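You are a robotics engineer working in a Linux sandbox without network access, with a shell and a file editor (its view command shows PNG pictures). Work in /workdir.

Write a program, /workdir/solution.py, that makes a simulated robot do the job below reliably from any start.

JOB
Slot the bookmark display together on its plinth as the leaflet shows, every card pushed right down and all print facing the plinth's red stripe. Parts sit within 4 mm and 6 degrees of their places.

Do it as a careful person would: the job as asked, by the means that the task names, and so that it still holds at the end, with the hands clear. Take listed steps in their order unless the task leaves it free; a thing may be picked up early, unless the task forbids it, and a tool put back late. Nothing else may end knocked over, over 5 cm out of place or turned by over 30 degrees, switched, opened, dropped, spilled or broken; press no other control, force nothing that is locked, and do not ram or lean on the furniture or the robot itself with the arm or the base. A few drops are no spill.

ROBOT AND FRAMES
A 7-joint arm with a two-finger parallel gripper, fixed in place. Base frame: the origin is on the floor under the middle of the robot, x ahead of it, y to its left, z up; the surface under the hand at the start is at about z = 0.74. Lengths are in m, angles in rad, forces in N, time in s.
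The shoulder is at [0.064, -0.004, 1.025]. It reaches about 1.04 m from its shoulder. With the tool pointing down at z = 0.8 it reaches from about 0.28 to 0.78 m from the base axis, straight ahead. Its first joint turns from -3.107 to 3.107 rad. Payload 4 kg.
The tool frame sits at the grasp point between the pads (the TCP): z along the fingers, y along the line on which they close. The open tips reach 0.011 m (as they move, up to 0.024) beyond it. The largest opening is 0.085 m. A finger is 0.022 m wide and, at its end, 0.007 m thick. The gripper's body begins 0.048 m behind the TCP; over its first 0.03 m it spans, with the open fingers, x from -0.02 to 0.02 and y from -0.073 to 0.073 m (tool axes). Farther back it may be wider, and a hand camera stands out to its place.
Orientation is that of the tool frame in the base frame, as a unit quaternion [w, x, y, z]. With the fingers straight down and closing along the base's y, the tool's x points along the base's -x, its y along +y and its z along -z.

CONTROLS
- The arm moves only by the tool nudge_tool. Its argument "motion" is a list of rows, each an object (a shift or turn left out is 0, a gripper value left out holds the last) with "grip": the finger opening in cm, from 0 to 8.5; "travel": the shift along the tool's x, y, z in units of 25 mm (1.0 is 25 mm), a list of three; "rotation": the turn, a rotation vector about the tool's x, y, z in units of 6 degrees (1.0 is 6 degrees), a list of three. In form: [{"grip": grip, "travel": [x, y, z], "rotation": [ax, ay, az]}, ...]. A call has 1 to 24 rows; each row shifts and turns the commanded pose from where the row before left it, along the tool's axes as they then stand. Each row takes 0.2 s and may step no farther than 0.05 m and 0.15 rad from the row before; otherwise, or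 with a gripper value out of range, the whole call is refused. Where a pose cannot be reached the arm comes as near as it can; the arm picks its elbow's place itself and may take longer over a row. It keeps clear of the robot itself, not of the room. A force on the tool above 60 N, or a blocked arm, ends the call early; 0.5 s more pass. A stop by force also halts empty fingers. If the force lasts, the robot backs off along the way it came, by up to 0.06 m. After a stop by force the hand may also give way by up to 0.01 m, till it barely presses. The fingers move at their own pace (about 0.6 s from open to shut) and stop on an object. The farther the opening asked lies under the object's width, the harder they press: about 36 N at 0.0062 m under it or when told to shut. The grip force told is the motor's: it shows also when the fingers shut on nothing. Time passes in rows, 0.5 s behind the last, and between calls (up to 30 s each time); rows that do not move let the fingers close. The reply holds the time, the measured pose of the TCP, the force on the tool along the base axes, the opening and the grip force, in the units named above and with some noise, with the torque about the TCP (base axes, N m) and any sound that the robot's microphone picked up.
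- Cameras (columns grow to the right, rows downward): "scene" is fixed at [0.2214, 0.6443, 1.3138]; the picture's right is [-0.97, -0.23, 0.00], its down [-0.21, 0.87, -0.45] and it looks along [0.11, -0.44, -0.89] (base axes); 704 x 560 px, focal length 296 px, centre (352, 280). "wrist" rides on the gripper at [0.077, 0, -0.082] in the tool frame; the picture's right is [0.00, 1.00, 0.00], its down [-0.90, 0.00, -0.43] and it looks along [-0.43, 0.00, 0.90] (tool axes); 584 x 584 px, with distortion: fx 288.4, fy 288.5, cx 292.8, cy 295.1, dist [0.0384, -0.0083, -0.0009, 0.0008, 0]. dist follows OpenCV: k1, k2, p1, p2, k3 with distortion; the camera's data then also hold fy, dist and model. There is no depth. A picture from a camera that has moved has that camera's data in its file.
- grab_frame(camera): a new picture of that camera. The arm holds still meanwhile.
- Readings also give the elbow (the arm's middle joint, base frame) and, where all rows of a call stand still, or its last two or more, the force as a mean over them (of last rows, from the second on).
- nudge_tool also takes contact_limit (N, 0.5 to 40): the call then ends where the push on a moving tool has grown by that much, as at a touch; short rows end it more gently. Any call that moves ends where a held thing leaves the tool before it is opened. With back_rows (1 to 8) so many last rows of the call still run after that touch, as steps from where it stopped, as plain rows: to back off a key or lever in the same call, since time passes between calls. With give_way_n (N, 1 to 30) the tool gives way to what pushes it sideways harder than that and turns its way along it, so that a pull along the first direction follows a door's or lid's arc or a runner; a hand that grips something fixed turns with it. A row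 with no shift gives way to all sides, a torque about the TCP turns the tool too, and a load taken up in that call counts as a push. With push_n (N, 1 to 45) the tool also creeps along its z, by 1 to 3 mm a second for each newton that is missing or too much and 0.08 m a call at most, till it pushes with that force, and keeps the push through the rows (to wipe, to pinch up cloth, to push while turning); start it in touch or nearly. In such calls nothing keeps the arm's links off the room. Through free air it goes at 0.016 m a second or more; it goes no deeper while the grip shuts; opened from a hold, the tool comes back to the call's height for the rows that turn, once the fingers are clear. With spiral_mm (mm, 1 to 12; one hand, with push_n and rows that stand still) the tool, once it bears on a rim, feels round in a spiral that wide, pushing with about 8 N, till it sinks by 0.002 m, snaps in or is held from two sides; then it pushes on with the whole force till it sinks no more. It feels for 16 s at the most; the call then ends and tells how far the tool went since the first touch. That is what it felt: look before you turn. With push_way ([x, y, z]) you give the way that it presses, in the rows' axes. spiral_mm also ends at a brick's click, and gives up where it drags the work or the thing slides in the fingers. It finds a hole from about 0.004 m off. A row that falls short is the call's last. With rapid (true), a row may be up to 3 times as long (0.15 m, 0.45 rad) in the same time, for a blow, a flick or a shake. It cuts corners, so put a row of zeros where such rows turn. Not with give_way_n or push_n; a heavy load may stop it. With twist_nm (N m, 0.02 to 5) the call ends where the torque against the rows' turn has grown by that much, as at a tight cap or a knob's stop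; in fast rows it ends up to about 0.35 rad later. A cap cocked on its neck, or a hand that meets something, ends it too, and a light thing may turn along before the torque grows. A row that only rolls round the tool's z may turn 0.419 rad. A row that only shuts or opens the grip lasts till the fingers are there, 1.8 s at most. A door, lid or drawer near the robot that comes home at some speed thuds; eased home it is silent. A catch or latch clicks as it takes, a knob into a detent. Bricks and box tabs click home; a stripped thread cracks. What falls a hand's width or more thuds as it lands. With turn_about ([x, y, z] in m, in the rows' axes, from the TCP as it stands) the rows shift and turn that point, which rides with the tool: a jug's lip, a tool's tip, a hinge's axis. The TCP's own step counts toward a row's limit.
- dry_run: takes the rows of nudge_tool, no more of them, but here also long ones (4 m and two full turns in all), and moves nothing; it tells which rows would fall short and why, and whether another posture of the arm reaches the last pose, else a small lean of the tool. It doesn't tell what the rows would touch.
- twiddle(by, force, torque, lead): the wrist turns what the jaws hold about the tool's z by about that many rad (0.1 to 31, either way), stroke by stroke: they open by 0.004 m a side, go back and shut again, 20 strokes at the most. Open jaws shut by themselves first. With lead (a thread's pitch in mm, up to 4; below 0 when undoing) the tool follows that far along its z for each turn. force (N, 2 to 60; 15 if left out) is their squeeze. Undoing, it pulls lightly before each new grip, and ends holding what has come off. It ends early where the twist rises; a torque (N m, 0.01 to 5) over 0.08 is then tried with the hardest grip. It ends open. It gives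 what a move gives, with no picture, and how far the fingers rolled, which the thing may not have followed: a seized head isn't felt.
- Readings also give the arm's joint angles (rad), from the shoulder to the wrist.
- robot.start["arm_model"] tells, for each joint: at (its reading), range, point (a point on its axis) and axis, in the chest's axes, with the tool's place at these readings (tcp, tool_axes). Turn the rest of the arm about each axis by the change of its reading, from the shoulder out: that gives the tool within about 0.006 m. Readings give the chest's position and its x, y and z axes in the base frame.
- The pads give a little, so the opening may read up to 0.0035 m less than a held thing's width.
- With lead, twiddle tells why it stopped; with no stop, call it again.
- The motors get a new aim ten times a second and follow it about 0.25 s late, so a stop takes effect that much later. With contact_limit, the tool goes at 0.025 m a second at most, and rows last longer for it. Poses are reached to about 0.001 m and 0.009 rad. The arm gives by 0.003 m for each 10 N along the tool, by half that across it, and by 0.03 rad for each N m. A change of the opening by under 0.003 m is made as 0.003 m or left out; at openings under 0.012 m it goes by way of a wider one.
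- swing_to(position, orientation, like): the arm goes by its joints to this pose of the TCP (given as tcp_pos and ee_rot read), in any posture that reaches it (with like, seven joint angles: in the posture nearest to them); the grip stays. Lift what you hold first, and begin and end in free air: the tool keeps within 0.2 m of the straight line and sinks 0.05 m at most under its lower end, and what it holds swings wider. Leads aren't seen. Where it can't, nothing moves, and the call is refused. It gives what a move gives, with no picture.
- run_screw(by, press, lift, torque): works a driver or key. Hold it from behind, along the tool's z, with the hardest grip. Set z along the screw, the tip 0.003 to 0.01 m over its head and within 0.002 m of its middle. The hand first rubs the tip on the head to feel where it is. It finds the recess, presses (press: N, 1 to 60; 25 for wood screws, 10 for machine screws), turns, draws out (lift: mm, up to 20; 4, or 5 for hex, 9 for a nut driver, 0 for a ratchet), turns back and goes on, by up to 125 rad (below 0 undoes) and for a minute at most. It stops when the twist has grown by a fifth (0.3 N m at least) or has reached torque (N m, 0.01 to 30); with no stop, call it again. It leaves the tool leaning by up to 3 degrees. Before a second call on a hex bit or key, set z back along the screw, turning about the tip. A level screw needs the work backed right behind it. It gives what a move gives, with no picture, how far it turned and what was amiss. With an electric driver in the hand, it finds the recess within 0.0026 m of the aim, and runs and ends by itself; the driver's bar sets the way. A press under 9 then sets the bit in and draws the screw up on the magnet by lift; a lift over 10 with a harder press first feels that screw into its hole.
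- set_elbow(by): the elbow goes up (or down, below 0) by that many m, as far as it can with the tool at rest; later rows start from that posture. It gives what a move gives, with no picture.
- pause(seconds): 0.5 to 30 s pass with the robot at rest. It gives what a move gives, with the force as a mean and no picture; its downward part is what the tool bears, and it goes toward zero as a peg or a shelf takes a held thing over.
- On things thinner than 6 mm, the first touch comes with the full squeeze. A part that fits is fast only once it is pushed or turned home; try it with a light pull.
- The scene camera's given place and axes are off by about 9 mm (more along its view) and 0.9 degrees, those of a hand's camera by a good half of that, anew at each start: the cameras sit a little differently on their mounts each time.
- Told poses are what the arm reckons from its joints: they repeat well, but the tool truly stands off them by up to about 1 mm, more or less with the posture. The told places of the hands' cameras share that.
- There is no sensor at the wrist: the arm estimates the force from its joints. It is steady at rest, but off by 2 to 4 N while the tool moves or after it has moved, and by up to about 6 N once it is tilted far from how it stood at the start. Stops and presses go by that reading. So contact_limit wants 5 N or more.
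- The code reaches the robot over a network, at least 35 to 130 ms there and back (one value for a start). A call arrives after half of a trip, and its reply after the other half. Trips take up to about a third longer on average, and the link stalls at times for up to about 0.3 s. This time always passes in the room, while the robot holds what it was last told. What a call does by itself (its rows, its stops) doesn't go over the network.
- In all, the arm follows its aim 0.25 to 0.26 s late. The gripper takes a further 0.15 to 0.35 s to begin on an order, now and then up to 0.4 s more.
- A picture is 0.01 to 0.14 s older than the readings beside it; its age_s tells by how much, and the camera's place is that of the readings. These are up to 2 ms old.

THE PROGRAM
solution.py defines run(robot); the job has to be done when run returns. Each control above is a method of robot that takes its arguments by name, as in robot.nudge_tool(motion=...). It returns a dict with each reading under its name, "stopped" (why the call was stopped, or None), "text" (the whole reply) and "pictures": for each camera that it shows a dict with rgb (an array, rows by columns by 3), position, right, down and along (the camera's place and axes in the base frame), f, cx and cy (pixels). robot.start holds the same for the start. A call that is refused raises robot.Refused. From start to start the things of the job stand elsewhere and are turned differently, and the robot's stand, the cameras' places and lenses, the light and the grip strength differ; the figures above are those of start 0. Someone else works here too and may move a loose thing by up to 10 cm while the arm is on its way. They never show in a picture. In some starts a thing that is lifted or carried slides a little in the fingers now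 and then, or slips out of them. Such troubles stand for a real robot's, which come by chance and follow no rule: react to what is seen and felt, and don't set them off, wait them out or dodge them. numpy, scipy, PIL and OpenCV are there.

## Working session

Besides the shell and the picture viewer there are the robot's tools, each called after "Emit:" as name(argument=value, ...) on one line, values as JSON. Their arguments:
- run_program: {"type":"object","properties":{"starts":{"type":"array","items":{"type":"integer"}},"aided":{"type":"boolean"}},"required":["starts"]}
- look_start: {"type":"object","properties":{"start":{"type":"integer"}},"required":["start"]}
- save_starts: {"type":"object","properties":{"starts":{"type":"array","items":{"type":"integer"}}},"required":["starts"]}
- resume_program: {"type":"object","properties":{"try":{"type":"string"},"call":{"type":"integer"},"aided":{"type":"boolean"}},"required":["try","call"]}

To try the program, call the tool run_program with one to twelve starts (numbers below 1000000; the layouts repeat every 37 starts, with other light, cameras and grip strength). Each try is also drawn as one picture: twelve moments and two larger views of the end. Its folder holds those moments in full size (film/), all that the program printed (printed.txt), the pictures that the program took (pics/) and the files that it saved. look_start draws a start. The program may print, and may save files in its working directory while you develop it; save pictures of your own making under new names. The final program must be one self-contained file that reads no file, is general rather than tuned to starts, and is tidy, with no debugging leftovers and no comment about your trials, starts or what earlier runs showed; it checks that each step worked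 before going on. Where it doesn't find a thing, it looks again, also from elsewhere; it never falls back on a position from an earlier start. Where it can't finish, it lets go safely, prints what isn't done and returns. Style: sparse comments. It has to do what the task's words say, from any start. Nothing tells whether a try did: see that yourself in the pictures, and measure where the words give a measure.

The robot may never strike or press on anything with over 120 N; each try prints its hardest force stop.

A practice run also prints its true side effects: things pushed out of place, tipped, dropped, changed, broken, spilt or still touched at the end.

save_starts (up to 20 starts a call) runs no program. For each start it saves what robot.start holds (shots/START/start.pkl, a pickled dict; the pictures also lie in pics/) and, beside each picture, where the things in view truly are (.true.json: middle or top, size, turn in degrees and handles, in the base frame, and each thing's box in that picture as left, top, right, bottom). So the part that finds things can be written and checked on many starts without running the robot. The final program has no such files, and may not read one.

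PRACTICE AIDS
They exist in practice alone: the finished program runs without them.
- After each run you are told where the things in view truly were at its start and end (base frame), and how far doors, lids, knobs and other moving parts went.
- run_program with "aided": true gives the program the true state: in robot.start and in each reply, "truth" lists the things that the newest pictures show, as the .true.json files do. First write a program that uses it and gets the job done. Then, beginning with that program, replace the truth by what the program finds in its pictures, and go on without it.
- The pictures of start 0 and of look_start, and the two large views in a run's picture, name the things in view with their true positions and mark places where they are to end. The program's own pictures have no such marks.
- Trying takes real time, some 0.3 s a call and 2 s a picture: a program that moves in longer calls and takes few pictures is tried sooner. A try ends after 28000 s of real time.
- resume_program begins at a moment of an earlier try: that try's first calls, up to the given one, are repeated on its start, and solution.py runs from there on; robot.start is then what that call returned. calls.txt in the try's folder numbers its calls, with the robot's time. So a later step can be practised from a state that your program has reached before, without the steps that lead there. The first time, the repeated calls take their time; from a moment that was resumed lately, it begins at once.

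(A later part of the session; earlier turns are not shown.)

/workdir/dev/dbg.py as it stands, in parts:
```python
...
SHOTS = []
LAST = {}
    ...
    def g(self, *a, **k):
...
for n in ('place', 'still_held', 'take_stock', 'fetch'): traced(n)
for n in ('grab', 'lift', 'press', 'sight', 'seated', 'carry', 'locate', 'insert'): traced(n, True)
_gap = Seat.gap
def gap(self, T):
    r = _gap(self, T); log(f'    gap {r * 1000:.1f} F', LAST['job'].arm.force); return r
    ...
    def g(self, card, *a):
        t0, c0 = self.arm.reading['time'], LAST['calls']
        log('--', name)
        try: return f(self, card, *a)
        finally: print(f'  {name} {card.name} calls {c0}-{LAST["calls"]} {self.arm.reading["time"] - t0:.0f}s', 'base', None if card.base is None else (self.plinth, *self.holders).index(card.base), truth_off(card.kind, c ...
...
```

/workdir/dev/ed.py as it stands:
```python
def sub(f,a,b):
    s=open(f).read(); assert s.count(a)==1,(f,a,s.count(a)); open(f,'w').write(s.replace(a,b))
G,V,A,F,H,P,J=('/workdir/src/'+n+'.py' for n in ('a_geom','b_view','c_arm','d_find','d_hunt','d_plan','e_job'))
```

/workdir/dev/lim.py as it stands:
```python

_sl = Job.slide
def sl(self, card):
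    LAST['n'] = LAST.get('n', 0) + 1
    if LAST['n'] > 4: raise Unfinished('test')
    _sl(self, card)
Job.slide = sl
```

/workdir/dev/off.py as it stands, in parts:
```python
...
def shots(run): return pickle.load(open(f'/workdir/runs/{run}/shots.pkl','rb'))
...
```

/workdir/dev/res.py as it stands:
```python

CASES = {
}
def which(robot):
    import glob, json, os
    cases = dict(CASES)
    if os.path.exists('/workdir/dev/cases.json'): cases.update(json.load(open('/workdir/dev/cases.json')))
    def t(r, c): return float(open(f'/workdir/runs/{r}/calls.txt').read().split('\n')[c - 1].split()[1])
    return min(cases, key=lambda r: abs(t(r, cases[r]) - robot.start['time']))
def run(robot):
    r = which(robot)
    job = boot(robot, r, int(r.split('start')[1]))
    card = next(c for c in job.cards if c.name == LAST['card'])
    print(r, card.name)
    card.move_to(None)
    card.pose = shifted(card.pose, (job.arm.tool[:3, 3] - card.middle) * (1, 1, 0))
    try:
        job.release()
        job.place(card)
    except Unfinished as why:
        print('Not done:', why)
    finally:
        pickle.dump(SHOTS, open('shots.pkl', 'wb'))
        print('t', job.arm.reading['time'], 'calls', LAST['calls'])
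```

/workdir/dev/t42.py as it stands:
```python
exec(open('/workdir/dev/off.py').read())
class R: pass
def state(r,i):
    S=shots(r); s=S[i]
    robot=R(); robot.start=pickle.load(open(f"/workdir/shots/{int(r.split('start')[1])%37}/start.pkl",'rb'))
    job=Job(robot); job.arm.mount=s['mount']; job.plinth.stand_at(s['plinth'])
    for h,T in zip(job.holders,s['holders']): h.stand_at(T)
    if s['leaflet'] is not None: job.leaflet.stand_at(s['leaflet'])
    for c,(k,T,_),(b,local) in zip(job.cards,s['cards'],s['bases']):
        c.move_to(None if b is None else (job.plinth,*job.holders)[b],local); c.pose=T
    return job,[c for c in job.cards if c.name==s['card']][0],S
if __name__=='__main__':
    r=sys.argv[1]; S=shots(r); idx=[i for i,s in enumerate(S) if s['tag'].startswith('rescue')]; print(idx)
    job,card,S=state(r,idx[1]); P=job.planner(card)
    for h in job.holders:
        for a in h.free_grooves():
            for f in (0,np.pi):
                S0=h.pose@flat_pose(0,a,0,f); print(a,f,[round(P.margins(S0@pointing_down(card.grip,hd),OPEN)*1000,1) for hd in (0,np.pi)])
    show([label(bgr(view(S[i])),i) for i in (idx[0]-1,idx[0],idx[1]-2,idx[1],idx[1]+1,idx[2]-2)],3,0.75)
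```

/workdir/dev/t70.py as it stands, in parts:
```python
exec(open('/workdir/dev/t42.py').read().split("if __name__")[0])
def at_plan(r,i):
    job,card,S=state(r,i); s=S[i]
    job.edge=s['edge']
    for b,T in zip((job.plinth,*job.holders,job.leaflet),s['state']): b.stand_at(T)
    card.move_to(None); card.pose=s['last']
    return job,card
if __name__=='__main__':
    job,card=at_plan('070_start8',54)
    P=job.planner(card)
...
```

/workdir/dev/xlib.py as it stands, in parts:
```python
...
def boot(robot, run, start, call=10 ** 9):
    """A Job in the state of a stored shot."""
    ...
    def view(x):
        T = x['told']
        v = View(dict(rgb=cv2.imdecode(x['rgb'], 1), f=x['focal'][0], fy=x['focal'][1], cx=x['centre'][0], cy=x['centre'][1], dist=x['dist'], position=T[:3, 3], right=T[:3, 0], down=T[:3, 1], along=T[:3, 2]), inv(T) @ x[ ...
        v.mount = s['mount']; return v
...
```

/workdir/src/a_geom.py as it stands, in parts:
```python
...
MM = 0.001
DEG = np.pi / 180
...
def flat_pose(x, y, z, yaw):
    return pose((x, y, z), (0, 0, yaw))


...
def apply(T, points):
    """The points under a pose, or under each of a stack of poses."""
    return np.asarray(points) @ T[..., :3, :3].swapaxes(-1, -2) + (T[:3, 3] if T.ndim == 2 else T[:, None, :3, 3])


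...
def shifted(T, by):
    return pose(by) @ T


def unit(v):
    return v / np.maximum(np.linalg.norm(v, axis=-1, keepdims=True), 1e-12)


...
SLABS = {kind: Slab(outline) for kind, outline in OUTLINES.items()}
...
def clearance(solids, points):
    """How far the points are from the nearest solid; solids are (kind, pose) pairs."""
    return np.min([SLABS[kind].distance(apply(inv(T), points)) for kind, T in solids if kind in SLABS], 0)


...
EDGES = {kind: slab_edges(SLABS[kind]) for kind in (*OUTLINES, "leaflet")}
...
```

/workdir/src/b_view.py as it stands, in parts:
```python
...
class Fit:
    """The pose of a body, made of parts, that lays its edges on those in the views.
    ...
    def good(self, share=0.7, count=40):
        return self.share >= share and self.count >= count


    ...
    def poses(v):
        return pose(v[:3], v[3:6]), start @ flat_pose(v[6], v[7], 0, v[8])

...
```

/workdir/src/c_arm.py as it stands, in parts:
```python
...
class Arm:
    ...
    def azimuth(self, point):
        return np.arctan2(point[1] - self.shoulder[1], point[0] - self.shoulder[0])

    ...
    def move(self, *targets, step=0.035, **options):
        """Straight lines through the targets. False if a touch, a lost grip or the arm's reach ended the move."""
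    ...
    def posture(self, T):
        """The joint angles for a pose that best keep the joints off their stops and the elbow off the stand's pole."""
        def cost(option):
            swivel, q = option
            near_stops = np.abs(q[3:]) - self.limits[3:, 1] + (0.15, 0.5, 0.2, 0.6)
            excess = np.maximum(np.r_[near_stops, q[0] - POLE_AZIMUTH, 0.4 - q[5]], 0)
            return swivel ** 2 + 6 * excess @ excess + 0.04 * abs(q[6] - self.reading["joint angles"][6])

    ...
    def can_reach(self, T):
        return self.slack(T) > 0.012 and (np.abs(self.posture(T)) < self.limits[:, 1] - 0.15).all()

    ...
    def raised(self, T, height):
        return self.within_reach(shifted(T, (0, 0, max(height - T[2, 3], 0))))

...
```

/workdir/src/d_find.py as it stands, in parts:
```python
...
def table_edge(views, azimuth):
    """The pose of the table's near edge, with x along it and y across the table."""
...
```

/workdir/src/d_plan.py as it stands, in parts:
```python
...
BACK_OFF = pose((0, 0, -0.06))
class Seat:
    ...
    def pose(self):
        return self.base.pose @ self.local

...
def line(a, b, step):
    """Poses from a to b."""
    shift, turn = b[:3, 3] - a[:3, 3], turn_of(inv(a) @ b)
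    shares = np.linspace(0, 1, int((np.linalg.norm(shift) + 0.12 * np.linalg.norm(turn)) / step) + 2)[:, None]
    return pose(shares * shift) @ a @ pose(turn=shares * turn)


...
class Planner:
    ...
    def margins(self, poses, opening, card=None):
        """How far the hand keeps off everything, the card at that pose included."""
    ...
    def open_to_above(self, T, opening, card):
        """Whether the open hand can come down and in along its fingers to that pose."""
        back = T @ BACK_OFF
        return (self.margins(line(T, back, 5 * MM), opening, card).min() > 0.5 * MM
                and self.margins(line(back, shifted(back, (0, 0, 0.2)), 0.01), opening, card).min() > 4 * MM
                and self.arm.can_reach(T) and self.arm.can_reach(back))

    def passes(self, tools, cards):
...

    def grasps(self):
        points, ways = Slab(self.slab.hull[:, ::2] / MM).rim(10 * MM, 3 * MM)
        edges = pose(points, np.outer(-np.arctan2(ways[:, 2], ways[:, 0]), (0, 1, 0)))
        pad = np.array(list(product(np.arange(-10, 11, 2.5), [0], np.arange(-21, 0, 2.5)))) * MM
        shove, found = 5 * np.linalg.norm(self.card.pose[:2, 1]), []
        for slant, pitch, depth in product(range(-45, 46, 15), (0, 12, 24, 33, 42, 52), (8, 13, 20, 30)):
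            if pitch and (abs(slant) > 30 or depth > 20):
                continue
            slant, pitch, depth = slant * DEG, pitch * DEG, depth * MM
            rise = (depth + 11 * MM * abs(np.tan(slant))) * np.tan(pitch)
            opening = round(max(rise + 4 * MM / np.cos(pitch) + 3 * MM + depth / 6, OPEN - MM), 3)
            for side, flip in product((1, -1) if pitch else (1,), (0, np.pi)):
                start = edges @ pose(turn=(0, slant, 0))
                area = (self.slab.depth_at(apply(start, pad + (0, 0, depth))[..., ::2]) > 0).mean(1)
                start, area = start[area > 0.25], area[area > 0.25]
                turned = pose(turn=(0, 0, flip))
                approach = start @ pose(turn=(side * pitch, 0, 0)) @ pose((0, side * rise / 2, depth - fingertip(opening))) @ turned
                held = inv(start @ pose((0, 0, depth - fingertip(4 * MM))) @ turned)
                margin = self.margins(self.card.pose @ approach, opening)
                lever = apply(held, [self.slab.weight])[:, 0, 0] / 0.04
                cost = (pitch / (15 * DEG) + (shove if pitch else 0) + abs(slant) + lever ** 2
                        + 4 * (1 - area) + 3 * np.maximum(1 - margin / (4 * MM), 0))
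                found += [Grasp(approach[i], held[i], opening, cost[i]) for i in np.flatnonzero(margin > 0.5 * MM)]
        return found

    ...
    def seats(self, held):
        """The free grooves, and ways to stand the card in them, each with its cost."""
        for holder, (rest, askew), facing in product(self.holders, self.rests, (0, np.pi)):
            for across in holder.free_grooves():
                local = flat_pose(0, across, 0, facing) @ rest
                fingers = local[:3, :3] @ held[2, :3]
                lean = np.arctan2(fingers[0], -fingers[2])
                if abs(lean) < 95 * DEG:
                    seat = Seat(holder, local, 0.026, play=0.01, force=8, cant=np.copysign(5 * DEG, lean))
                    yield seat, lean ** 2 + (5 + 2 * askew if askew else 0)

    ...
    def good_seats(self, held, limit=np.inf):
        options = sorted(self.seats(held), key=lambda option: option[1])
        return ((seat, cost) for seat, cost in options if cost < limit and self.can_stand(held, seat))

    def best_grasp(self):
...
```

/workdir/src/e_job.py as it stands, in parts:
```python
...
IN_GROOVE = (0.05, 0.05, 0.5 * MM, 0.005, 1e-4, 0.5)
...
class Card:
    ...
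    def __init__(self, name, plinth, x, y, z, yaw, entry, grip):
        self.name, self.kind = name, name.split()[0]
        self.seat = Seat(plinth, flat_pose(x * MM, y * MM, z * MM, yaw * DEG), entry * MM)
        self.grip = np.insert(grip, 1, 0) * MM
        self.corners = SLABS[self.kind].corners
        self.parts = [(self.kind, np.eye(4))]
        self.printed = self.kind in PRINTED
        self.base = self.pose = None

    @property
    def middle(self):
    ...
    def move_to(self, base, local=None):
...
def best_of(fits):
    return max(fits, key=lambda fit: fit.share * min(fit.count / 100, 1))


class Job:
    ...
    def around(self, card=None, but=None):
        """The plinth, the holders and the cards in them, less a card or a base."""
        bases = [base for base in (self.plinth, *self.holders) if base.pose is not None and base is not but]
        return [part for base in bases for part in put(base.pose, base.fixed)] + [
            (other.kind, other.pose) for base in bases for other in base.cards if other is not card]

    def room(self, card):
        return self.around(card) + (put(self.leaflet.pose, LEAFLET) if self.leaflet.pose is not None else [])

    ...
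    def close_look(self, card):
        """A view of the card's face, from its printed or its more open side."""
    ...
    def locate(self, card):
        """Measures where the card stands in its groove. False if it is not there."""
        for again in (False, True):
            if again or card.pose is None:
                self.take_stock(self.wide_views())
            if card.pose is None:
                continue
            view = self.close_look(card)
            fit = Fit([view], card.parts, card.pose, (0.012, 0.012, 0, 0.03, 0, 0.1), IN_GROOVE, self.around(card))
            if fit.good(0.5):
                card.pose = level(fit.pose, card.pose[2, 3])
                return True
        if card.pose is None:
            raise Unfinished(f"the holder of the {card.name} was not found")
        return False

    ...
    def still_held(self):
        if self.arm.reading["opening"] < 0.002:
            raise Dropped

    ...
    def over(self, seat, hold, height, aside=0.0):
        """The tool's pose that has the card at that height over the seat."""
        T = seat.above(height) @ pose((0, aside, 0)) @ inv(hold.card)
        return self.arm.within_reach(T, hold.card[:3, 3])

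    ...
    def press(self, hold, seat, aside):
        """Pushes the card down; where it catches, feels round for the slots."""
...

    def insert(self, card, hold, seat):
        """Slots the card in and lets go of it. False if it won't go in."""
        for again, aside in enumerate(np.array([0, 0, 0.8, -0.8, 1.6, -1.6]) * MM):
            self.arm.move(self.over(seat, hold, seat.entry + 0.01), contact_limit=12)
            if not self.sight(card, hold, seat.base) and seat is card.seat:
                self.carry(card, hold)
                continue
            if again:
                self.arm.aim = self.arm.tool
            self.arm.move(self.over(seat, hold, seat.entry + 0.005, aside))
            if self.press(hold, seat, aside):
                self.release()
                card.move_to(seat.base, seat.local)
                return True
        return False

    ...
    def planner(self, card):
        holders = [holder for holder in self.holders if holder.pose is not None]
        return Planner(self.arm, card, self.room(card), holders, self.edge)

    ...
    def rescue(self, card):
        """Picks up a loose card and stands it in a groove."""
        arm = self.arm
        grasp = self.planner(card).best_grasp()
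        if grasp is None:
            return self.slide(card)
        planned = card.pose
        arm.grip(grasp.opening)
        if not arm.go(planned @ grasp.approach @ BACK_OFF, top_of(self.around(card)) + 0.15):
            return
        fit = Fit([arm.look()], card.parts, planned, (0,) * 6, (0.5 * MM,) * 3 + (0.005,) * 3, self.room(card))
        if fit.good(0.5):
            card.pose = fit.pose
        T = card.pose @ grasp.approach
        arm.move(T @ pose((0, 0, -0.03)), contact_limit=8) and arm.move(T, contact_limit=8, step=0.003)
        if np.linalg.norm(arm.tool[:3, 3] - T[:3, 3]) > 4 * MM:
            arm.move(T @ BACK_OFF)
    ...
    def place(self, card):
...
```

```bash
cd /workdir; cp -r src dev/src_v4; python3 - <<'EOF'
exec(open('/workdir/dev/ed.py').read())
sub(P,'''        """The free grooves, and ways to stand the card in them, each with its cost."""''',
'''        """The free grooves and ways to stand the card in them, with costs: upright, or else with its top toward the robot."""''')
sub(P,'''                    yield seat, lean ** 2 + (5 + 2 * askew if askew else 0)''',
'''                    away = seat.pose[:2, 2] @ unit(seat.pose[:2, 3])
                    yield seat, lean ** 2 + (7 + 2 * askew + 2 * away if askew else 0)''')
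sub(J,'''            view = self.close_look(card)
            fit = Fit([view], card.parts, card.pose, (0.012, 0.012, 0, 0.03, 0, 0.1), IN_GROOVE, self.around(card))
            if fit.good(0.5):
''','''            view, others = self.close_look(card), self.around(card)
            fit = best_of(Fit([view], card.parts, card.pose @ pose((along, 0, 0)), (0.012, 0.012, 0, 0.03, 0, 0.1), IN_GROOVE, others)
                          for along in (0, -0.015, 0.015))
            if fit.good(0.5):
''')
sub(J,'''    def insert(self, card, hold, seat):''','''    def tap(self, hold, seat, aside):
        """Lowers the card again and again, each time a little farther aside, till it finds the groove."""
        arm = self.arm
        for step in np.diff([0, -1, 1, -2, 2, -3, 3, -4, 4, 0]) * 0.6 * MM:
            arm.move(self.over(seat, hold, -0.009, aside), contact_limit=seat.force, step=0.006)
            self.still_held()
            if seat.gap(arm.tool @ hold.card) < seat.play:
                return True
            up, aside = shifted(arm.aim, (0, 0, 0.006)), aside + step
            arm.move(up)
            arm.move(shifted(up, step * seat.pose[:3, 1]))
        return False

    def insert(self, card, hold, seat):''')
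sub(J,'''            if self.press(hold, seat, aside):''','''            if (self.press if seat is card.seat else self.tap)(hold, seat, aside):''')
EOF
sed -i "s/'press', 'sight'/'press', 'tap', 'sight'/" dev/dbg.py
cat > dev/t71.py <<'EOF'
exec(open('/workdir/dev/t70.py').read().rsplit("if __name__",1)[0])
def chain(job,card,n=4):
    out=[]
    for _ in range(n):
        P=job.planner(card); g=P.best_grasp()
        if g is None: out.append('none'); break
        seat,c=next(P.good_seats(g.held))
        out.append(f'g{g.cost:.1f}/s{c:.1f}/h{job.holders.index(seat.base)}/up{seat.local[2,2]:.1f}')
        if seat.local[2,2]>.99: out.append('OK'); break
        card.pose=seat.pose
    return out
if __name__=='__main__':
    for i in (44,54):
        job,card=at_plan('070_start8',i); t0=time.time(); print(chain(job,card),time.time()-t0)
EOF
python3 dev/t71.py
```

```text
['g5.6/s8.6/h0/up0.0', 'g0.7/s0.1/h1/up1.0', 'OK'] 20.162362337112427
['g0.0/s8.3/h0/up0.0', 'g0.7/s0.1/h1/up1.0', 'OK'] 22.395665168762207
```

```bash
cd /workdir; ls -d runs/049_* runs/052_* | tr '\n' ' '; cat > dev/t72.py <<'EOF'
exec(open('/workdir/dev/t71.py').read().rsplit("if __name__",1)[0])
rng=np.random.default_rng(int(sys.argv[1]))
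runs=[r.split('/')[-1] for r in sorted(glob.glob('/workdir/runs/049_*')+glob.glob('/workdir/runs/052_*'))]
t00=time.time()
while time.time()-t00<float(sys.argv[2]):
    r=rng.choice(runs); S=shots(r)
    first={}
    for i,s in enumerate(S):
        if s['tag'].startswith('close_look<locate'): first.setdefault(s['card'],i)
    name=rng.choice(list(first)); job,card,S=state(r,first[name])
    W=[view(s) for s in S if s['tag'].startswith('crossview')][:2]
    job.edge=table_edge(W,job.arm.azimuth(job.plinth.pose[:3,3]))
    card.move_to(None)
    for _ in range(30):
        along,yaw,face=rng.uniform(-.35,.35),rng.uniform(-np.pi,np.pi),rng.choice([-1,1])
        card.pose=job.edge@flat_pose(along,0.014,0.002,yaw)@pose(turn=(face*np.pi/2,0,0))@pose(-SLABS[card.kind].weight)
        if clearance(job.room(card),apply(card.pose,EDGES[card.kind].points)).min()>0.005: break
    t0=time.time()
    print(r,name,f'{along:.3f} {yaw:.3f} {face}',chain(job,card),f'{time.time()-t0:.0f}s',flush=True)
EOF
export OMP_NUM_THREADS=1; python3 dev/t72.py 1 480 > /tmp/a1.txt & python3 dev/t72.py 2 480 > /tmp/a2.txt; wait; cat /tmp/a1.txt /tmp/a2.txt | wc -l; grep -hv OK /tmp/a1.txt /tmp/a2.txt; cat /tmp/a1.txt | cut -c1-150 | head -20
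```

```text
runs/049_start0 runs/049_start19 runs/049_start21 runs/049_start22 runs/049_start23 runs/049_start24 runs/049_start26 runs/049_start27 runs/049_start28 runs/049_start4 runs/049_start6 runs/049_start8 runs/052_start1 runs/052_start10 runs/052_start11 runs/052_start13 runs/052_start14 runs/052_start17 runs/052_start2 runs/052_start29 runs/052_start30 runs/052_start31 runs/052_start32 runs/052_start5 54
052_start2 side card 1 -0.087 -0.497 -1 ['g3.5/s8.3/h0/up0.0', 'g0.0/s8.2/h0/up0.0', 'g0.0/s8.2/h0/up0.0', 'g0.0/s8.2/h0/up0.0'] 135s
049_start21 side card 1 0.160 -1.961 1 ['g3.0/s11.4/h0/up-0.9', 'g0.5/s8.5/h0/up0.0', 'g0.0/s8.2/h0/up0.0', 'g0.0/s8.2/h0/up0.0'] 93s
049_start21 side card 2 -0.065 -1.909 1 ['g2.9/s8.3/h0/up0.0', 'g0.0/s8.2/h0/up0.0', 'g0.0/s8.2/h0/up0.0', 'g0.0/s8.2/h0/up0.0'] 149s
049_start8 side card 2 0.315 -2.236 1 ['g2.9/s11.5/h0/up-0.9', 'g0.0/s8.3/h0/up0.0', 'g0.9/s0.1/h0/up1.0', 'OK'] 34s
052_start32 side card 1 -0.054 2.059 -1 ['g3.4/s0.1/h0/up1.0', 'OK'] 3s
049_start26 side card 2 0.202 -1.237 -1 ['g3.2/s1.1/h0/up1.0', 'OK'] 4s
049_start6 yellow tier -0.068 -1.863 -1 ['g4.1/s0.1/h1/up1.0', 'OK'] 5s
052_start1 side card 1 0.175 -1.380 -1 ['g3.2/s1.1/h0/up1.0', 'OK'] 3s
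049_start8 side card 1 0.323 1.412 1 ['g3.0/s0.3/h0/up1.0', 'OK'] 3s
049_start27 yellow tier -0.156 -2.132 -1 ['g4.4/s0.3/h1/up1.0', 'OK'] 7s
052_start5 yellow tier -0.269 0.776 1 ['g3.4/s1.1/h1/up1.0', 'OK'] 7s
049_start6 yellow tier 0.020 -0.256 -1 ['g3.5/s8.1/h0/up0.0', 'g0.7/s1.1/h1/up1.0', 'OK'] 26s
049_start28 side card 1 0.099 2.216 -1 ['g4.7/s0.0/h0/up1.0', 'OK'] 4s
052_start11 side card 1 -0.168 2.136 1 ['g4.3/s0.6/h0/up1.0', 'OK'] 2s
052_start1 yellow tier 0.177 -2.212 1 ['g4.7/s1.1/h1/up1.0', 'OK'] 5s
052_start10 orange tier -0.158 -3.097 1 ['g3.9/s9.7/h1/up0.0', 'g0.3/s0.1/h0/up1.0', 'OK'] 23s
052_start13 side card 2 0.235 -1.371 1 ['g4.8/s0.0/h0/up1.0', 'OK'] 3s
049_start8 side card 1 0.098 1.917 1 ['g3.1/s0.6/h0/up1.0', 'OK'] 2s
052_start5 divider -0.012 2.480 -1 ['g3.0/s0.1/h0/up1.0', 'OK'] 4s
052_start29 side card 2 0.063 -2.988 -1 ['g3.4/s0.6/h0/up1.0', 'OK'] 5s
052_start14 side card 2 0.229 2.422 1 ['g4.5/s1.1/h0/up1.0', 'OK'] 5s
049_start19 orange tier 0.232 -2.748 -1 ['g2.9/s0.0/h1/up1.0', 'OK'] 7s
052_start2 red tier -0.073 -3.105 1 ['g4.6/s8.2/h0/up0.0', 'g0.8/s0.6/h0/up1.0', 'OK'] 47s
```

```bash
cd /workdir; ./mk dev/xlib.py dev/res.py dev/lim.py
```

```text
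(no output)
```

Emit:
resume_program(try="070_start8", call=85, aided=true)

```text
start 8: the program ran to its end; ended at 1281 s after 337 calls; force stops 0; side effects: none; picture: runs/072_start8/film.png
truly, at the start (base frame, m): display plinth middle [0.372, 0.45, 0.746], turned -134.0 degrees; yellow tier card middle [0.532, 0.213, 0.781], turned -29.0 degrees; orange tier card middle [0.555, 0.255, 0.793], turned -29.0 degrees; red tier card middle [0.578, 0.297, 0.804], turned -29.0 degrees; header card middle [0.601, 0.339, 0.818], turned -29.0 degrees; side card middle [0.265, 0.567, 0.809], turned -51.0 degrees; side card middle [0.195, 0.652, 0.809], turned -51.0 degrees; divider card middle [0.222, 0.603, 0.813], turned -51.0 degrees
truly, at the end (base frame, m): display plinth middle [0.372, 0.45, 0.746], turned -134.0 degrees; yellow tier card middle [0.579, 0.025, 0.742], turned 0.0 degrees; orange tier card middle [0.557, 0.255, 0.793], turned -30.0 degrees; red tier card middle [0.581, 0.296, 0.804], turned -30.0 degrees; header card middle [0.606, 0.337, 0.818], turned -30.0 degrees; side card middle [0.33, 0.406, 0.804], turned -134.0 degrees; side card middle [0.415, 0.495, 0.804], turned -134.0 degrees; divider card middle [0.222, 0.603, 0.813], turned -51.0 degrees; grooved card holder middle [0.569, 0.275, 0.753], turned -30.0 degrees
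'place'] None call 189
  rescue yellow tier calls 182-189 52s base None 
  seek yellow tier calls 189-203 31s base None true[-0.7 -0.9 -0.3] yaw 0.1 tilt 90/90
  plan cost 5.5 open 0.047 pitch 52 at [-67.4 -11.7  33.6] 13s
  refused swing_to ['rescue', 'place'] it found no way there; nothing moved
  refused swing_to ['rescue', 'place'] it found no way there; nothing moved
  stop ['rescue', 'place'] None call 210
  rescue yellow tier calls 203-210 52s base None 
  seek yellow tier calls 210-224 32s base None true[-0.4 -0.9 -0.1] yaw 0.1 tilt 90/90
  plan cost 5.6 open 0.047 pitch 52 at [-67.4 -11.7  33.6] 12s
  refused swing_to ['rescue', 'place'] it found no way there; nothing moved
  refused swing_to ['rescue', 'place'] it found no way there; nothing moved
  stop ['rescue', 'place'] None call 231
  rescue yellow tier calls 224-231 52s base None 
  seek yellow tier calls 231-245 31s base None true[-0.7 -0.6 -0.3] yaw 0.1 tilt 91/90
  plan cost 5.4 open 0.047 pitch 52 at [-67.4 -11.7  33.6] 16s
  refused swing_to ['rescue', 'place'] it found no way there; nothing moved
  refused swing_to ['rescue', 'place'] it found no way there; nothing moved
  stop ['rescue', 'place'] None call 252
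  rescue yellow tier calls 245-252 52s base None 
  seek yellow tier calls 252-266 32s base None true[-0.7 -0.7 -0.4] yaw 0.1 tilt 91/90
  plan cost 5.5 open 0.047 pitch 52 at [-67.4 -11.7  33.6] 16s
  refused swing_to ['rescue', 'place'] it found no way there; nothing moved
  refused swing_to ['rescue', 'place'] it found no way there; nothing moved
  stop ['rescue', 'place'] None call 273
  rescue yellow tier calls 266-273 52s base None 
  seek yellow tier calls 273-287 32s base None true[-0.6 -1.  -0.2] yaw 0.1 tilt 90/90
  plan cost 5.7 open 0.047 pitch 52 at [-67.4 -11.7  33.6] 14s
  refused swing_to ['rescue', 'place'] it found no way there; nothing moved
  refused swing_to ['rescue', 'place'] it found no way there; nothing moved
  stop ['rescue', 'place'] None call 294
  rescue yellow tier calls 287-294 52s base None 
  seek yellow tier calls 294-308 31s base None true[-0.6 -0.8 -0.3] yaw 0.1 tilt 90/90
  plan cost 5.5 open 0.047 pitch 52 at [-67.4 -11.7  33.6] 14s
  refused swing_to ['rescue', 'place'] it found no way there; nothing moved
  refused swing_to ['rescue', 'place'] it found no way there; nothing moved
  stop ['rescue', 'place'] None call 315
  rescue yellow tier calls 308-315 52s base None 
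Not done: the yellow tier could not be slotted in
t 1281.2 calls 315
```

```bash
cd /workdir; grep -n -A16 "plan cost" runs/072_start8/log.txt | head -22 | cut -c1-420; python3 -c "
import pickle;print(pickle.load(open('shots/8/start.pkl','rb'))['arm_model']['range'])"
```

```text
198:  plan cost 5.5 open 0.047 pitch 52 at [-67.4 -11.7  33.6] 11s
199-  refused swing_to ['rescue', 'place'] it found no way there; nothing moved
200-{'position': [0.48014951898032826, 0.04287753746726338, 1.041], 'orientation': [np.float64(0.16275435678570863), np.float64(-0.4724220404646165), np.float64(0.8189011484984295), np.float64(-0.2823638504101962)], 'like': [-1.3728283873832687, -0.36563864159671894, -1.5235441260168336, 2.059302814733276, 0.13694806256032604, 0.5998946581757849, -2.4315673552605643]}
201-    swing like [0.25, 0.33, -0.3, 1.45, -0.38, 1.3, 1.02] got [0.27, 0.33, -0.28, 1.45, -0.39, 1.3, 1.02]
202-    swing like [-0.16, 0.16, -0.61, 1.6, -0.25, 1.12, 0.16] got [-0.1, 0.15, -0.54, 1.6, -0.27, 1.13, 0.17]
203-    swing like [-0.56, -0.02, -0.91, 1.76, -0.12, 0.95, -0.71] got [-0.36, -0.02, -0.72, 1.76, -0.12, 0.95, -0.72]
204-    swing like [-0.97, -0.19, -1.22, 1.91, 0.01, 0.77, -1.57] got [-0.96, -0.19, -1.21, 1.91, 0.0, 0.78, -1.56]
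205-  refused swing_to ['rescue', 'place'] it found no way there; nothing moved
206-{'position': [0.48014951898032826, 0.04287753746726338, 1.041], 'orientation': [np.float64(0.16275435678570863), np.float64(-0.4724220404646165), np.float64(0.8189011484984295), np.float64(-0.2823638504101962)], 'like': [-1.3728283873832687, -0.36563864159671894, -1.5235441260168336, 2.059302814733276, 0.13694806256032604, 0.5998946581757849, -2.4315673552605643]}
207-    nudge_tool 24 None tcp [0.4735, 0.0795, 1.0668] F [-0.5, 2.1, 0.6] o 0.0468 STOP None ['joint angles: [-0.042, 0.719, -0.295, 0.935, -0.031, 2.054, 1.326]', 'out of reach, approached as far as the arm can: row 10 (row 10: joint 6 at its end (1 is at the shoulder); short by 0.002 m and 0.07 rad)']
208--- seek
209-    swing like [0.43, 0.53, -0.0, 1.22, 0.34, 1.47, 1.31] got [0.42, 0.53, -0.01, 1.22, 0.35, 1.48, 1.31]
210-[54] look_round<seek<place t=613.6 call=149
211-    swing like [0.05, 0.98, -0.0, 0.32, 0.0, 1.97, 0.0] got [0.06, 0.97, 0.06, 0.33, -0.04, 1.97, 0.01]
212-[55] look_round<seek<place t=618.2 call=151
213-    swing like [-0.33, 0.53, -0.0, 1.22, -0.34, 1.47, -1.31] got [-0.34, 0.53, -0.01, 1.22, -0.34, 1.47, -1.32]
214-[56] look_round<seek<place t=622.8 call=153
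--
236:  plan cost 5.6 open 0.047 pitch 52 at [-67.4 -11.7  33.6] 13s
237-  refused swing_to ['rescue', 'place'] it found no way there; nothing moved
238-{'position': [0.4803608374950613, 0.04332596157017973, 1.041], 'orientation': [np.float64(0.16048344066468215), np.float64(-0.4732742521077972), np.float64(0.8176561099378605), np.float64(-0.28582343053975784)], 'like': [-1.3770977394452188, -0.36683055660687186, -1.5356249630269447, 2.0572293598539844, 0.15366552714105333, 0.6035461811864685, -2.448034744433188]}
239-    swing like [0.26, 0.33, -0.29, 1.45, -0.39, 1.3, 1.02] got [0.26, 0.33, -0.28, 1.45, -0.39, 1.31, 1.02]
[[-3.05433, 3.05433], [-2.19911, 2.19911], [-3.05433, 3.05433], [0.03491, 2.53073], [-3.05433, 3.05433], [-2.04204, 2.04204], [-3.05433, 3.05433]]
```

```bash
cd /workdir; python3 - <<'EOF'
exec(open('/workdir/dev/ed.py').read())
sub(P,'''                cost = (pitch / (15 * DEG) + (shove if pitch else 0) + abs(slant) + lever ** 2
                        + 4 * (1 - area) + 3 * np.maximum(1 - margin / (4 * MM), 0))
''','''                cost = (pitch / (15 * DEG) + (shove if pitch else 0) + abs(slant) + lever ** 2 + 4 * (1 - area)
                        + 3 * np.maximum(1 - margin / (4 * MM), 0) + 2 * self.times_tried(self.card.pose @ approach))
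''')
sub(P,'''    def grasps(self):''','''    def times_tried(self, poses):
        """How often the hand has gone for the card at about these poses."""
        return sum(np.linalg.norm((poses - T) * (1, 1, 1, 5), axis=(1, 2)) < 0.8 for T in self.card.tried)

    def grasps(self):''')
sub(J,'''        self.base = self.pose = None
''','''        self.base = self.pose = None
        self.tried = []
''')
sub(J,'''        planned = card.pose
''','''        planned = card.pose
        card.tried.append(planned @ grasp.approach)
''')
EOF
cat > /tmp/t.py <<'EOF'
exec(open('/workdir/dev/t71.py').read().rsplit("if __name__",1)[0])
job,card=at_plan('072_start8',53)
for _ in range(4):
    t0=time.time(); g=job.planner(card).best_grasp(); T=card.pose@g.approach; card.tried.append(T)
    print(g.cost,g.approach[:3,3]*1000,T[:3,2],job.arm.posture(T),job.arm.posture(job.arm.raised(T@BACK_OFF,1.041)),time.time()-t0)
EOF
python3 /tmp/t.py; grep -n "call=" runs/072_start8/log.txt | sed -n 44,56p
```

```text
5.5441887563285075 [-67.37 -11.69  33.62] [ 0.53 -0.31 -0.79] [ 0.4   0.82 -0.    2.31  2.21  0.66  1.58] [-1.37 -0.37 -1.52  2.06  0.14  0.6  -2.43] 13.703654289245605
5.5441887563285075 [-67.37 -11.69  33.62] [ 0.53 -0.31 -0.79] [ 0.4   0.82 -0.    2.31  2.21  0.66 -1.56] [ 0.5   0.05 -0.    2.06  0.8   0.82  0.05] 14.322368860244751
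3.3707967331799704 [-39.33  -9.33   1.17] [ 0.42  0.73 -0.54] [-0.59  1.06 -0.    1.91 -1.4   1.01  1.37] [-0.7   0.44 -0.    1.8  -1.01  1.35  0.66] 27.105393648147583
3.3707967331799704 [-39.33  -9.33   1.17] [ 0.42  0.73 -0.54] [-0.59  1.06 -0.    1.91 -1.4   1.01 -1.77] [-0.7   0.44 -0.    1.8  -1.01  1.35 -2.48] 22.517258167266846
162:[43] drag<slide<sl t=509.4 call=117
164:[44] drag<slide<sl t=512.1 call=119
166:[45] drag<slide<sl t=514.7 call=121
168:[46] drag<slide<sl t=516.0 call=123
172:[47] look_round<seek<place t=528.8 call=128
174:[48] look_round<seek<place t=533.4 call=130
176:[49] look_round<seek<place t=538.1 call=132
178:[50] crossview<wide_views<seek t=543.0 call=134
180:[51] overview<wide_views<seek t=549.2 call=136
182:[52] overview<wide_views<seek t=552.2 call=138
184:[53] crossview<wide_views<seek t=558.4 call=140
210:[54] look_round<seek<place t=613.6 call=149
212:[55] look_round<seek<place t=618.2 call=151
```

```bash
cd /workdir; python3 - <<'EOF'
exec(open('/workdir/dev/ed.py').read())
sub(P,'''        back = T @ BACK_OFF
        return (self.margins(line(T, back, 5 * MM), opening, card).min() > 0.5 * MM
                and self.margins(line(back, shifted(back, (0, 0, 0.2)), 0.01), opening, card).min() > 4 * MM
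                and self.arm.can_reach(T) and self.arm.can_reach(back))
''','''        arm, back = self.arm, T @ BACK_OFF
        top = shifted(back, (0, 0, 0.2))
        return (self.margins(line(T, back, 5 * MM), opening, card).min() > 0.5 * MM
                and self.margins(line(back, top, 0.01), opening, card).min() > 4 * MM
                and arm.can_reach(T) and arm.can_reach(back) and np.abs(arm.posture(top) - arm.posture(T)).max() < 2.2)
''')
EOF
python3 /tmp/t.py; cat > dev/res2.py <<'EOF'


def run(robot):
    import json
    r = json.load(open('/workdir/dev/from.json'))
    job = boot(robot, r, int(r.split('start')[1]))
    card = next(c for c in job.cards if c.name == LAST['card'])
    print(r, card.name)
    card.move_to(None)
    try:
        job.place(card)
    except Unfinished as why:
        print('Not done:', why)
    finally:
        pickle.dump(SHOTS, open('shots.pkl', 'wb'))
        print('t', job.arm.reading['time'], 'calls', LAST['calls'])
EOF
echo '"072_start8"' > dev/from.json; sed -n 205,216p runs/072_start8/calls.txt; ./mk dev/xlib.py dev/res2.py dev/lim.py
```

```text
5.5441887563285075 [-67.37 -11.69  33.62] [ 0.53 -0.31 -0.79] [ 0.4   0.82 -0.    2.31  2.21  0.66 -1.56] [ 0.5   0.05 -0.    2.06  0.8   0.82  0.05] 14.116621494293213
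3.3707967331799704 [-39.33  -9.33   1.17] [ 0.42  0.73 -0.54] [-0.59  1.06 -0.    1.91 -1.4   1.01  1.37] [-0.7   0.44 -0.    1.8  -1.01  1.35  0.66] 29.365591764450073
3.3707967331799704 [-39.33  -9.33   1.17] [ 0.42  0.73 -0.54] [-0.59  1.06 -0.    1.91 -1.4   1.01 -1.77] [-0.7   0.44 -0.    1.8  -1.01  1.35 -2.48] 22.852980136871338
7.5441887563285075 [-67.37 -11.69  33.62] [ 0.53 -0.31 -0.79] [ 0.4   0.82 -0.    2.31  2.21  0.66 -1.56] [ 0.5   0.05 -0.    2.06  0.8   0.82  0.05] 20.325058460235596
205 514.7 s nudge_tool
206 514.7 s grab_frame
207 516.0 s nudge_tool
208 516.0 s grab_frame
209 517.0 s nudge_tool
210 518.1 s nudge_tool
211 520.9 s nudge_tool
212 528.8 s swing_to
213 528.9 s grab_frame
214 533.4 s swing_to
215 533.5 s grab_frame
216 538.1 s swing_to
```

Emit:
resume_program(try="072_start8", call=211, aided=true)

```text
start 8: the program ran to its end; ended at 932 s after 191 calls; force stops 0; side effects: none; picture: runs/073_start8/film.png
truly, at the start (base frame, m): display plinth middle [0.372, 0.45, 0.746], turned -134.0 degrees; yellow tier card middle [0.532, 0.213, 0.781], turned -29.0 degrees; orange tier card middle [0.555, 0.255, 0.793], turned -29.0 degrees; red tier card middle [0.578, 0.297, 0.804], turned -29.0 degrees; header card middle [0.601, 0.339, 0.818], turned -29.0 degrees; side card middle [0.265, 0.567, 0.809], turned -51.0 degrees; side card middle [0.195, 0.652, 0.809], turned -51.0 degrees; divider card middle [0.222, 0.603, 0.813], turned -51.0 degrees
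truly, at the end (base frame, m): display plinth middle [0.372, 0.45, 0.746], turned -134.0 degrees; yellow tier card middle [0.294, 0.591, 0.781], turned -141.0 degrees; orange tier card middle [0.557, 0.255, 0.793], turned -30.0 degrees; red tier card middle [0.581, 0.296, 0.804], turned -30.0 degrees; header card middle [0.606, 0.337, 0.818], turned -30.0 degrees; side card middle [0.33, 0.406, 0.804], turned -134.0 degrees; side card middle [0.415, 0.495, 0.804], turned -134.0 degrees; divider card middle [0.223, 0.603, 0.813], turned -51.0 degrees; bookmark display leaflet middle [0.559, 0.684, 0.873], turned -35.0 degrees; grooved card holder middle [0.569, 0.275, 0.753], turned -30.0 degrees
072_start8 yellow tier
  seek yellow tier calls 0-15 40s base None true[-0.7 -1.  -0.3] yaw 0.2 tilt 91/90
  plan cost 5.7 open 0.047 pitch 52 at [-67.4 -11.7  33.6] 14s
  no tap yellow tier call 59
  no tap yellow tier call 90
  no tap yellow tier call 121
  stand yellow tier calls 25-128 103s base None 
  rescue yellow tier calls 15-128 160s base None 
  refused swing_to ['look_round', 'seek'] it found no way there; nothing moved
  refused swing_to ['look_round', 'seek'] it found no way there; nothing moved
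  stop ['look_round', 'seek', 'place'] None call 150
  refused swing_to ['look_round', 'seek'] it found no way there; nothing moved
  refused swing_to ['look_round', 'seek'] it found no way there; nothing moved
  stop ['look_round', 'seek', 'place'] None call 160
  refused swing_to ['look_round', 'seek'] it found no way there; nothing moved
  refused swing_to ['look_round', 'seek'] it found no way there; nothing moved
  refused swing_to ['look_round', 'seek'] it found no way there; nothing moved
  refused swing_to ['look_round', 'seek'] it found no way there; nothing moved
  seek yellow tier calls 128-183 211s base None true[200.5  74.9 258. ] yaw -15.9 tilt 90/0
Not done: the yellow tier fell and was not found
t 931.5 calls 183
```

```bash
cd /workdir; grep -v "swing like" runs/073_start8/log.txt | cut -c1-150 | sed -n 20,175p | grep -v "^{'pos" | sed 's/STOP stopped in row/row/; s/: the force on the tool.*//'
```

```text
    fit yellow 1 0.34 1067 [-5.5  0.6 -3.8  0.6 -1.2 -0.7] true[-128.8  139.2  -33.6] yaw -148.8 tilt 1/90
    fit yellow 1 0.20 473 [-6.9  0.1 -6.8 -2.9 -2.7 -0.4] true[104.3 727.    0.8] yaw 141.2 tilt 4/90
-- rescue
  plan cost 5.7 open 0.047 pitch 52 at [-67.4 -11.7  33.6] 14s
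[7] rescue<place t=600.4 call=19
    fit yellow 1 0.93 335 [-0.6 -0.  -0.3  0.2 -0.  -0. ] true[-0.1 -0.9 -0. ] yaw 0.2 tilt 90/90
-- stand
[8] watch<sight<insert t=628.4 call=30
    fit groove 4 0.90 602 [-0.3 -0.5 -0.8 -0.  -0.   0. ] 
  sight -> True
    nudge_tool 8 8 tcp [0.2694, 0.571, 0.9369] F [-1.0, -1.5, 1.7] o 0.0039 row 3
    gap 28.3 F [-1.  -1.5  1.7]
    nudge_tool 8 8 tcp [0.2679, 0.5706, 0.9364] F [0.1, -1.2, 0.8] o 0.0039 row 3
    gap 28.8 F [ 0.1 -1.2  0.8]
    nudge_tool 8 8 tcp [0.2669, 0.5688, 0.9363] F [-0.4, -0.8, 1.4] o 0.0039 row 4
    gap 29.4 F [-0.4 -0.8  1.4]
    nudge_tool 8 8 tcp [0.2622, 0.5666, 0.9163] F [-0.8, -1.3, 0.2] o 0.0039 row 7
    gap 10.9 F [-0.8 -1.3  0.2]
    nudge_tool 5 8 tcp [0.2625, 0.5643, 0.9157] F [0.2, -1.2, 0.5] o 0.0039 row 4
    gap 11.0 F [ 0.2 -1.2  0.5]
    nudge_tool 5 8 tcp [0.2603, 0.5666, 0.9156] F [0.0, -2.0, 1.8] o 0.0039 row 4
    gap 11.5 F [ 0.  -2.   1.8]
    nudge_tool 5 8 tcp [0.2624, 0.5629, 0.9156] F [-1.8, -0.3, 2.6] o 0.0039 row 4
    gap 11.8 F [-1.8 -0.3  2.6]
    nudge_tool 5 8 tcp [0.2593, 0.566, 0.9154] F [0.7, -1.7, 2.2] o 0.0039 row 4
    gap 11.6 F [ 0.7 -1.7  2.2]
    nudge_tool 5 8 tcp [0.2617, 0.5618, 0.9152] F [-1.3, -0.4, 1.0] o 0.0039 row 4
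    gap 11.7 F [-1.3 -0.4  1. ]
  tap -> False
[9] watch<sight<insert t=658.0 call=61
    fit groove 4 0.88 535 [ 0.2 -0.2 -0.9 -0.  -0.   0. ] 
  sight -> True
    nudge_tool 8 8 tcp [0.27, 0.5713, 0.9356] F [0.3, -0.5, 0.7] o 0.0039 row 3
    gap 27.0 F [ 0.3 -0.5  0.7]
    nudge_tool 8 8 tcp [0.2673, 0.5701, 0.9354] F [0.0, -0.1, 2.1] o 0.0039 row 4
    gap 27.7 F [ 0.  -0.1  2.1]
    nudge_tool 8 8 tcp [0.2673, 0.5681, 0.9354] F [-1.4, -1.2, 1.6] o 0.0039 row 4
    gap 28.9 F [-1.4 -1.2  1.6]
    nudge_tool 8 8 tcp [0.2656, 0.5682, 0.9352] F [-2.0, -0.9, 2.1] o 0.0039 row 4
    gap 29.5 F [-2.  -0.9  2.1]
    nudge_tool 8 8 tcp [0.2652, 0.5663, 0.9349] F [1.0, -0.1, 0.9] o 0.0039 row 4
    gap 30.1 F [ 1.  -0.1  0.9]
    nudge_tool 8 8 tcp [0.2638, 0.5684, 0.9349] F [0.0, -1.4, 0.5] o 0.0039 row 4
    gap 30.4 F [ 0.  -1.4  0.5]
    nudge_tool 8 8 tcp [0.2661, 0.5647, 0.9348] F [-1.4, -1.3, 2.0] o 0.0039 row 4
    gap 30.8 F [-1.4 -1.3  2. ]
    nudge_tool 8 8 tcp [0.262, 0.567, 0.9344] F [-0.8, -1.0, 2.0] o 0.0039 row 4
    gap 31.0 F [-0.8 -1.   2. ]
    nudge_tool 8 8 tcp [0.2645, 0.5637, 0.9361] F [-0.5, -0.9, 1.5] o 0.0039 row 3
    gap 32.8 F [-0.5 -0.9  1.5]
  tap -> False
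[10] watch<sight<insert t=686.0 call=92
    fit groove 4 0.81 518 [ 0.1 -0.9 -0.5 -0.  -0.   0. ] 
  sight -> True
    nudge_tool 8 8 tcp [0.2699, 0.5701, 0.934] F [0.4, -0.2, 0.6] o 0.0039 row 4
    gap 25.7 F [ 0.4 -0.2  0.6]
    nudge_tool 8 8 tcp [0.2689, 0.5691, 0.9341] F [-1.1, -0.7, 0.4] o 0.0039 row 4
    gap 26.8 F [-1.1 -0.7  0.4]
    nudge_tool 8 8 tcp [0.2685, 0.5667, 0.9344] F [-0.2, -1.3, 0.0] o 0.0039 row 3
    gap 28.0 F [-0.2 -1.3  0. ]
    nudge_tool 8 8 tcp [0.2667, 0.5671, 0.934] F [-0.6, -1.4, 0.8] o 0.0039 row 4
    gap 28.5 F [-0.6 -1.4  0.8]
    nudge_tool 8 8 tcp [0.2658, 0.5654, 0.9338] F [0.1, -1.3, 0.9] o 0.0039 row 4
    gap 28.9 F [ 0.1 -1.3  0.9]
    nudge_tool 8 8 tcp [0.265, 0.5673, 0.9332] F [-0.6, -0.1, 0.7] o 0.0039 row 4
    gap 28.6 F [-0.6 -0.1  0.7]
    nudge_tool 8 8 tcp [0.2664, 0.5637, 0.9331] F [0.1, -1.4, 0.5] o 0.0039 row 4
    gap 28.9 F [ 0.1 -1.4  0.5]
    nudge_tool 8 8 tcp [0.2631, 0.5667, 0.9328] F [0.6, -2.0, 1.3] o 0.0039 row 3
    gap 29.1 F [ 0.6 -2.   1.3]
    nudge_tool 8 8 tcp [0.2659, 0.5623, 0.9325] F [-0.3, -0.6, 1.5] o 0.0039 row 4
    gap 29.0 F [-0.3 -0.6  1.5]
  tap -> False
[11] watch<sight<insert t=714.2 call=123
    fit groove 4 0.86 514 [ 0.1  0.7 -0.9 -0.  -0.   0. ] 
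  sight -> True
    nudge_tool 8 8 tcp [0.2624, 0.5657, 0.909] F [-1.2, -0.9, -0.3] o 0.0039 row 8
    gap 2.5 F [-1.2 -0.9 -0.3]
  tap -> True
  insert -> True
-- seek
[12] look_round<seek<place t=724.7 call=131
[13] look_round<seek<place t=729.5 call=133
[14] look_round<seek<place t=734.5 call=135
[15] crossview<wide_views<seek t=737.8 call=137
[16] overview<wide_views<seek t=744.0 call=139
[17] overview<wide_views<seek t=747.0 call=141
[18] crossview<wide_views<seek t=753.2 call=143
    fit plinth 4 0.86 5963 [ 0.3  0.1 -0.3  0.  -0.  -0. ] true[1.5 0.3 0.3] yaw -0.4 tilt 0/0
    fit groove 4 0.86 3628 [ 0.1  0.2 -1.  -0.   0.  -0.1] 
    fit groove 7 0.82 4301 [-0.4 -0.4 -0.2  0.   0.   0.2] 
    fit leaflet 1 0.89 1276 [ 0.2 -0.8  0.9 -0.  -0.   0. ] 
  take_stock -> None
    fit yellow 1 0.52 494 [-0.5 12.9  1.2 -2.3  1.5 -4.1] true[197.5  -6.3 -96.1] yaw -23.6 tilt 106/0
    fit yellow 1 0.44 701 [-4.5 -6.   0.6  0.9  0.3  9.9] true[ 25.  -36.  170.3] yaw 74.3 tilt 91/0
    fit yellow 1 0.44 232 [-4.5 -2.4  5.7 -2.1  3.8 -2.9] true[208.   63.7 -44.9] yaw 13.2 tilt 97/0
    fit yellow 1 0.67 293 [-4.9  8.1  6.4 -3.7  5.2 -6.1] true[136.9 129.3  25.1] yaw -16.1 tilt 94/0
    fit yellow 1 0.23 1097 [-4.6  2.  -5.  -1.9  3.1 -2.1] true[-38.5 105.    7.1] yaw 2.0 tilt 4/0
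    fit yellow 1 0.37 1275 [ 5.1 -0.  -1.6  0.9  0.4  0.5] true[ 37.9  -0.8 -35.2] yaw -124.8 tilt 90/0
    fit yellow 1 0.36 804 [ 5.9  2.4 -4.7 -3.6  0.9  0.6] true[-401.   204.7   11.3] yaw -111.3 tilt 4/0
[19] look_round<seek<place t=784.4 call=145
  refused swing_to ['look_round', 'seek'] it found no way there; nothing moved
  refused swing_to ['look_round', 'seek'] it found no way there; nothing moved
    nudge_tool 10 None tcp [0.4142, 0.704, 1.0392] F [0.0, -0.5, 0.6] o 0.014 STOP None ['joint angles: [1.112, 1.133, 0.0, 0.037, 0.023, 1.581, 0.014
[20] look_round<seek<place t=794.1 call=151
[21] look_round<seek<place t=799.3 call=153
    fit yellow 1 0.47 378 [-4.6  4.1  1.9  1.7  5.2  5.5] true[202.1 -24.4 -86.9] yaw -19.8 tilt 106/0
    fit yellow 1 0.47 405 [-2.9  1.5  9.2 -0.3  5.5  4.9] true[199.3 -12.5 -93.8] yaw -19.7 tilt 115/0
    fit yellow 1 0.64 225 [-0.2  3.2  4.9  7.8  3.   8.8] true[179.  -79.2 -91.5] yaw -17.5 tilt 100/0
    fit yellow 1 0.66 160 [-0.2 -1.2 -2.8 -1.2  2.9 -1.6] true[187.7 105.1  14.7] yaw -7.7 tilt 94/0
    fit yellow 1 0.89 187 [ 0.1 -2.   1.8 -5.2  0.1 -0.9] true[134.6 127.7  35.3] yaw -16.4 tilt 91/0
    fit yellow 1 0.20 719 [ 5.2  3.9  0.5 -3.  -1.5  1.2] true[-39.1 104.7   6.6] yaw -1.3 tilt 3/0
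    fit yellow 1 0.48 1053 [-3.8  0.5 -0.5  0.7 -0.   0.5] true[-33.3  -0.1   1. ] yaw -0.5 tilt 1/0
[22] look_round<seek<place t=828.5 call=155
  refused swing_to ['look_round', 'seek'] it found no way there; nothing moved
  refused swing_to ['look_round', 'seek'] it found no way there; nothing moved
    nudge_tool 10 None tcp [0.4133, 0.7047, 1.0394] F [-0.1, -0.2, 1.5] o 0.014 STOP None ['joint angles: [1.114, 1.129, -0.007, 0.045, 0.03, 1.576, 0
[23] look_round<seek<place t=838.4 call=161
[24] look_round<seek<place t=843.6 call=163
    fit yellow 1 0.92 268 [ 0.6  1.1  2.4 -2.3  0.4 -3. ] true[198.6  78.3 256.9] yaw -15.7 tilt 90/0
    fit yellow 1 0.89 231 [ -6.  -16.    5.6  -3.    3.6   5.6] true[232.9  42.5 245.6] yaw -12.0 tilt 93/0
    fit yellow 1 0.84 233 [-0.8 -6.5 -2.8 -3.5 -2.5  0.3] true[238.8  64.9 238. ] yaw -11.1 tilt 98/0
    fit yellow 1 0.96 48 [-1.8  2.9  5.   0.3  1.9  1.3] true[ 182.1  -44.8 -274.3] yaw -20.4 tilt 95/0
    fit yellow 1 0.94 171 [ 0.1 -0.2  5.7 -0.5 -0.1 -0.3] true[133.9 128.1  30.4] yaw -16.2 tilt 90/0
    fit yellow 1 0.21 700 [ 5.   0.4 -3.5 -4.1 -0.   0.3] true[-41.5 106.5  11.7] yaw -0.3 tilt 4/0
    fit yellow 1 0.48 1043 [-3.7  1.5 -0.   1.3  0.2  0.3] true[-33.5  -0.8   0.5] yaw -0.4 tilt 1/0
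[25] look_round<seek<place t=870.3 call=165
  refused swing_to ['look_round', 'seek'] it found no way there; nothing moved
  refused swing_to ['look_round', 'seek'] it found no way there; nothing moved
[26] look_round<seek<place t=879.7 call=171
[27] look_round<seek<place t=885.0 call=173
    fit yellow 1 0.86 14 [ 0.4 -4.4 -0.2  1.4  0.6 -2. ] true[170.  102.5 263.5] yaw -14.7 tilt 87/0
    fit yellow 1 0.84 226 [ 0.3 -6.9 -1.9  0.2 -1.6 -0.1] true[184.   72.3 266.5] yaw -18.1 tilt 88/0
    fit yellow 1 0.85 123 [-1.5 -2.1 -3.5  0.9 -2.  -4.1] true[209.6 139.6 230.3] yaw -13.7 tilt 101/0
    fit yellow 1 0.83 191 [ 0.1  0.2 -1.9  0.4 -0.7 -0.4] true[ 175.3  -93.9 -275.7] yaw -15.9 tilt 92/0
    fit yellow 1 0.91 266 [-0.6 -4.   0.  -0.2  0.2  1.8] true[200.5  74.9 258. ] yaw -15.9 tilt 90/0
    fit yellow 1 0.15 577 [-2.9  4.7  1.7 -1.7 -1.3 -0.7] true[-34.6 103.5   2.6] yaw 0.6 tilt 2/0
    fit yellow 1 0.34 767 [ 4.9  3.2 -4.  -2.5  1.2  0.3] true[-401.1  202.9    5. ] yaw -111.1 tilt 3/0
[28] look_round<seek<place t=916.7 call=175
  refused swing_to ['look_round', 'seek'] it found no way there; nothing moved
  refused swing_to ['look_round', 'seek'] it found no way there; nothing moved
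[29] look_round<seek<place t=926.2 call=181
[30] look_round<seek<place t=931.5 call=183
```

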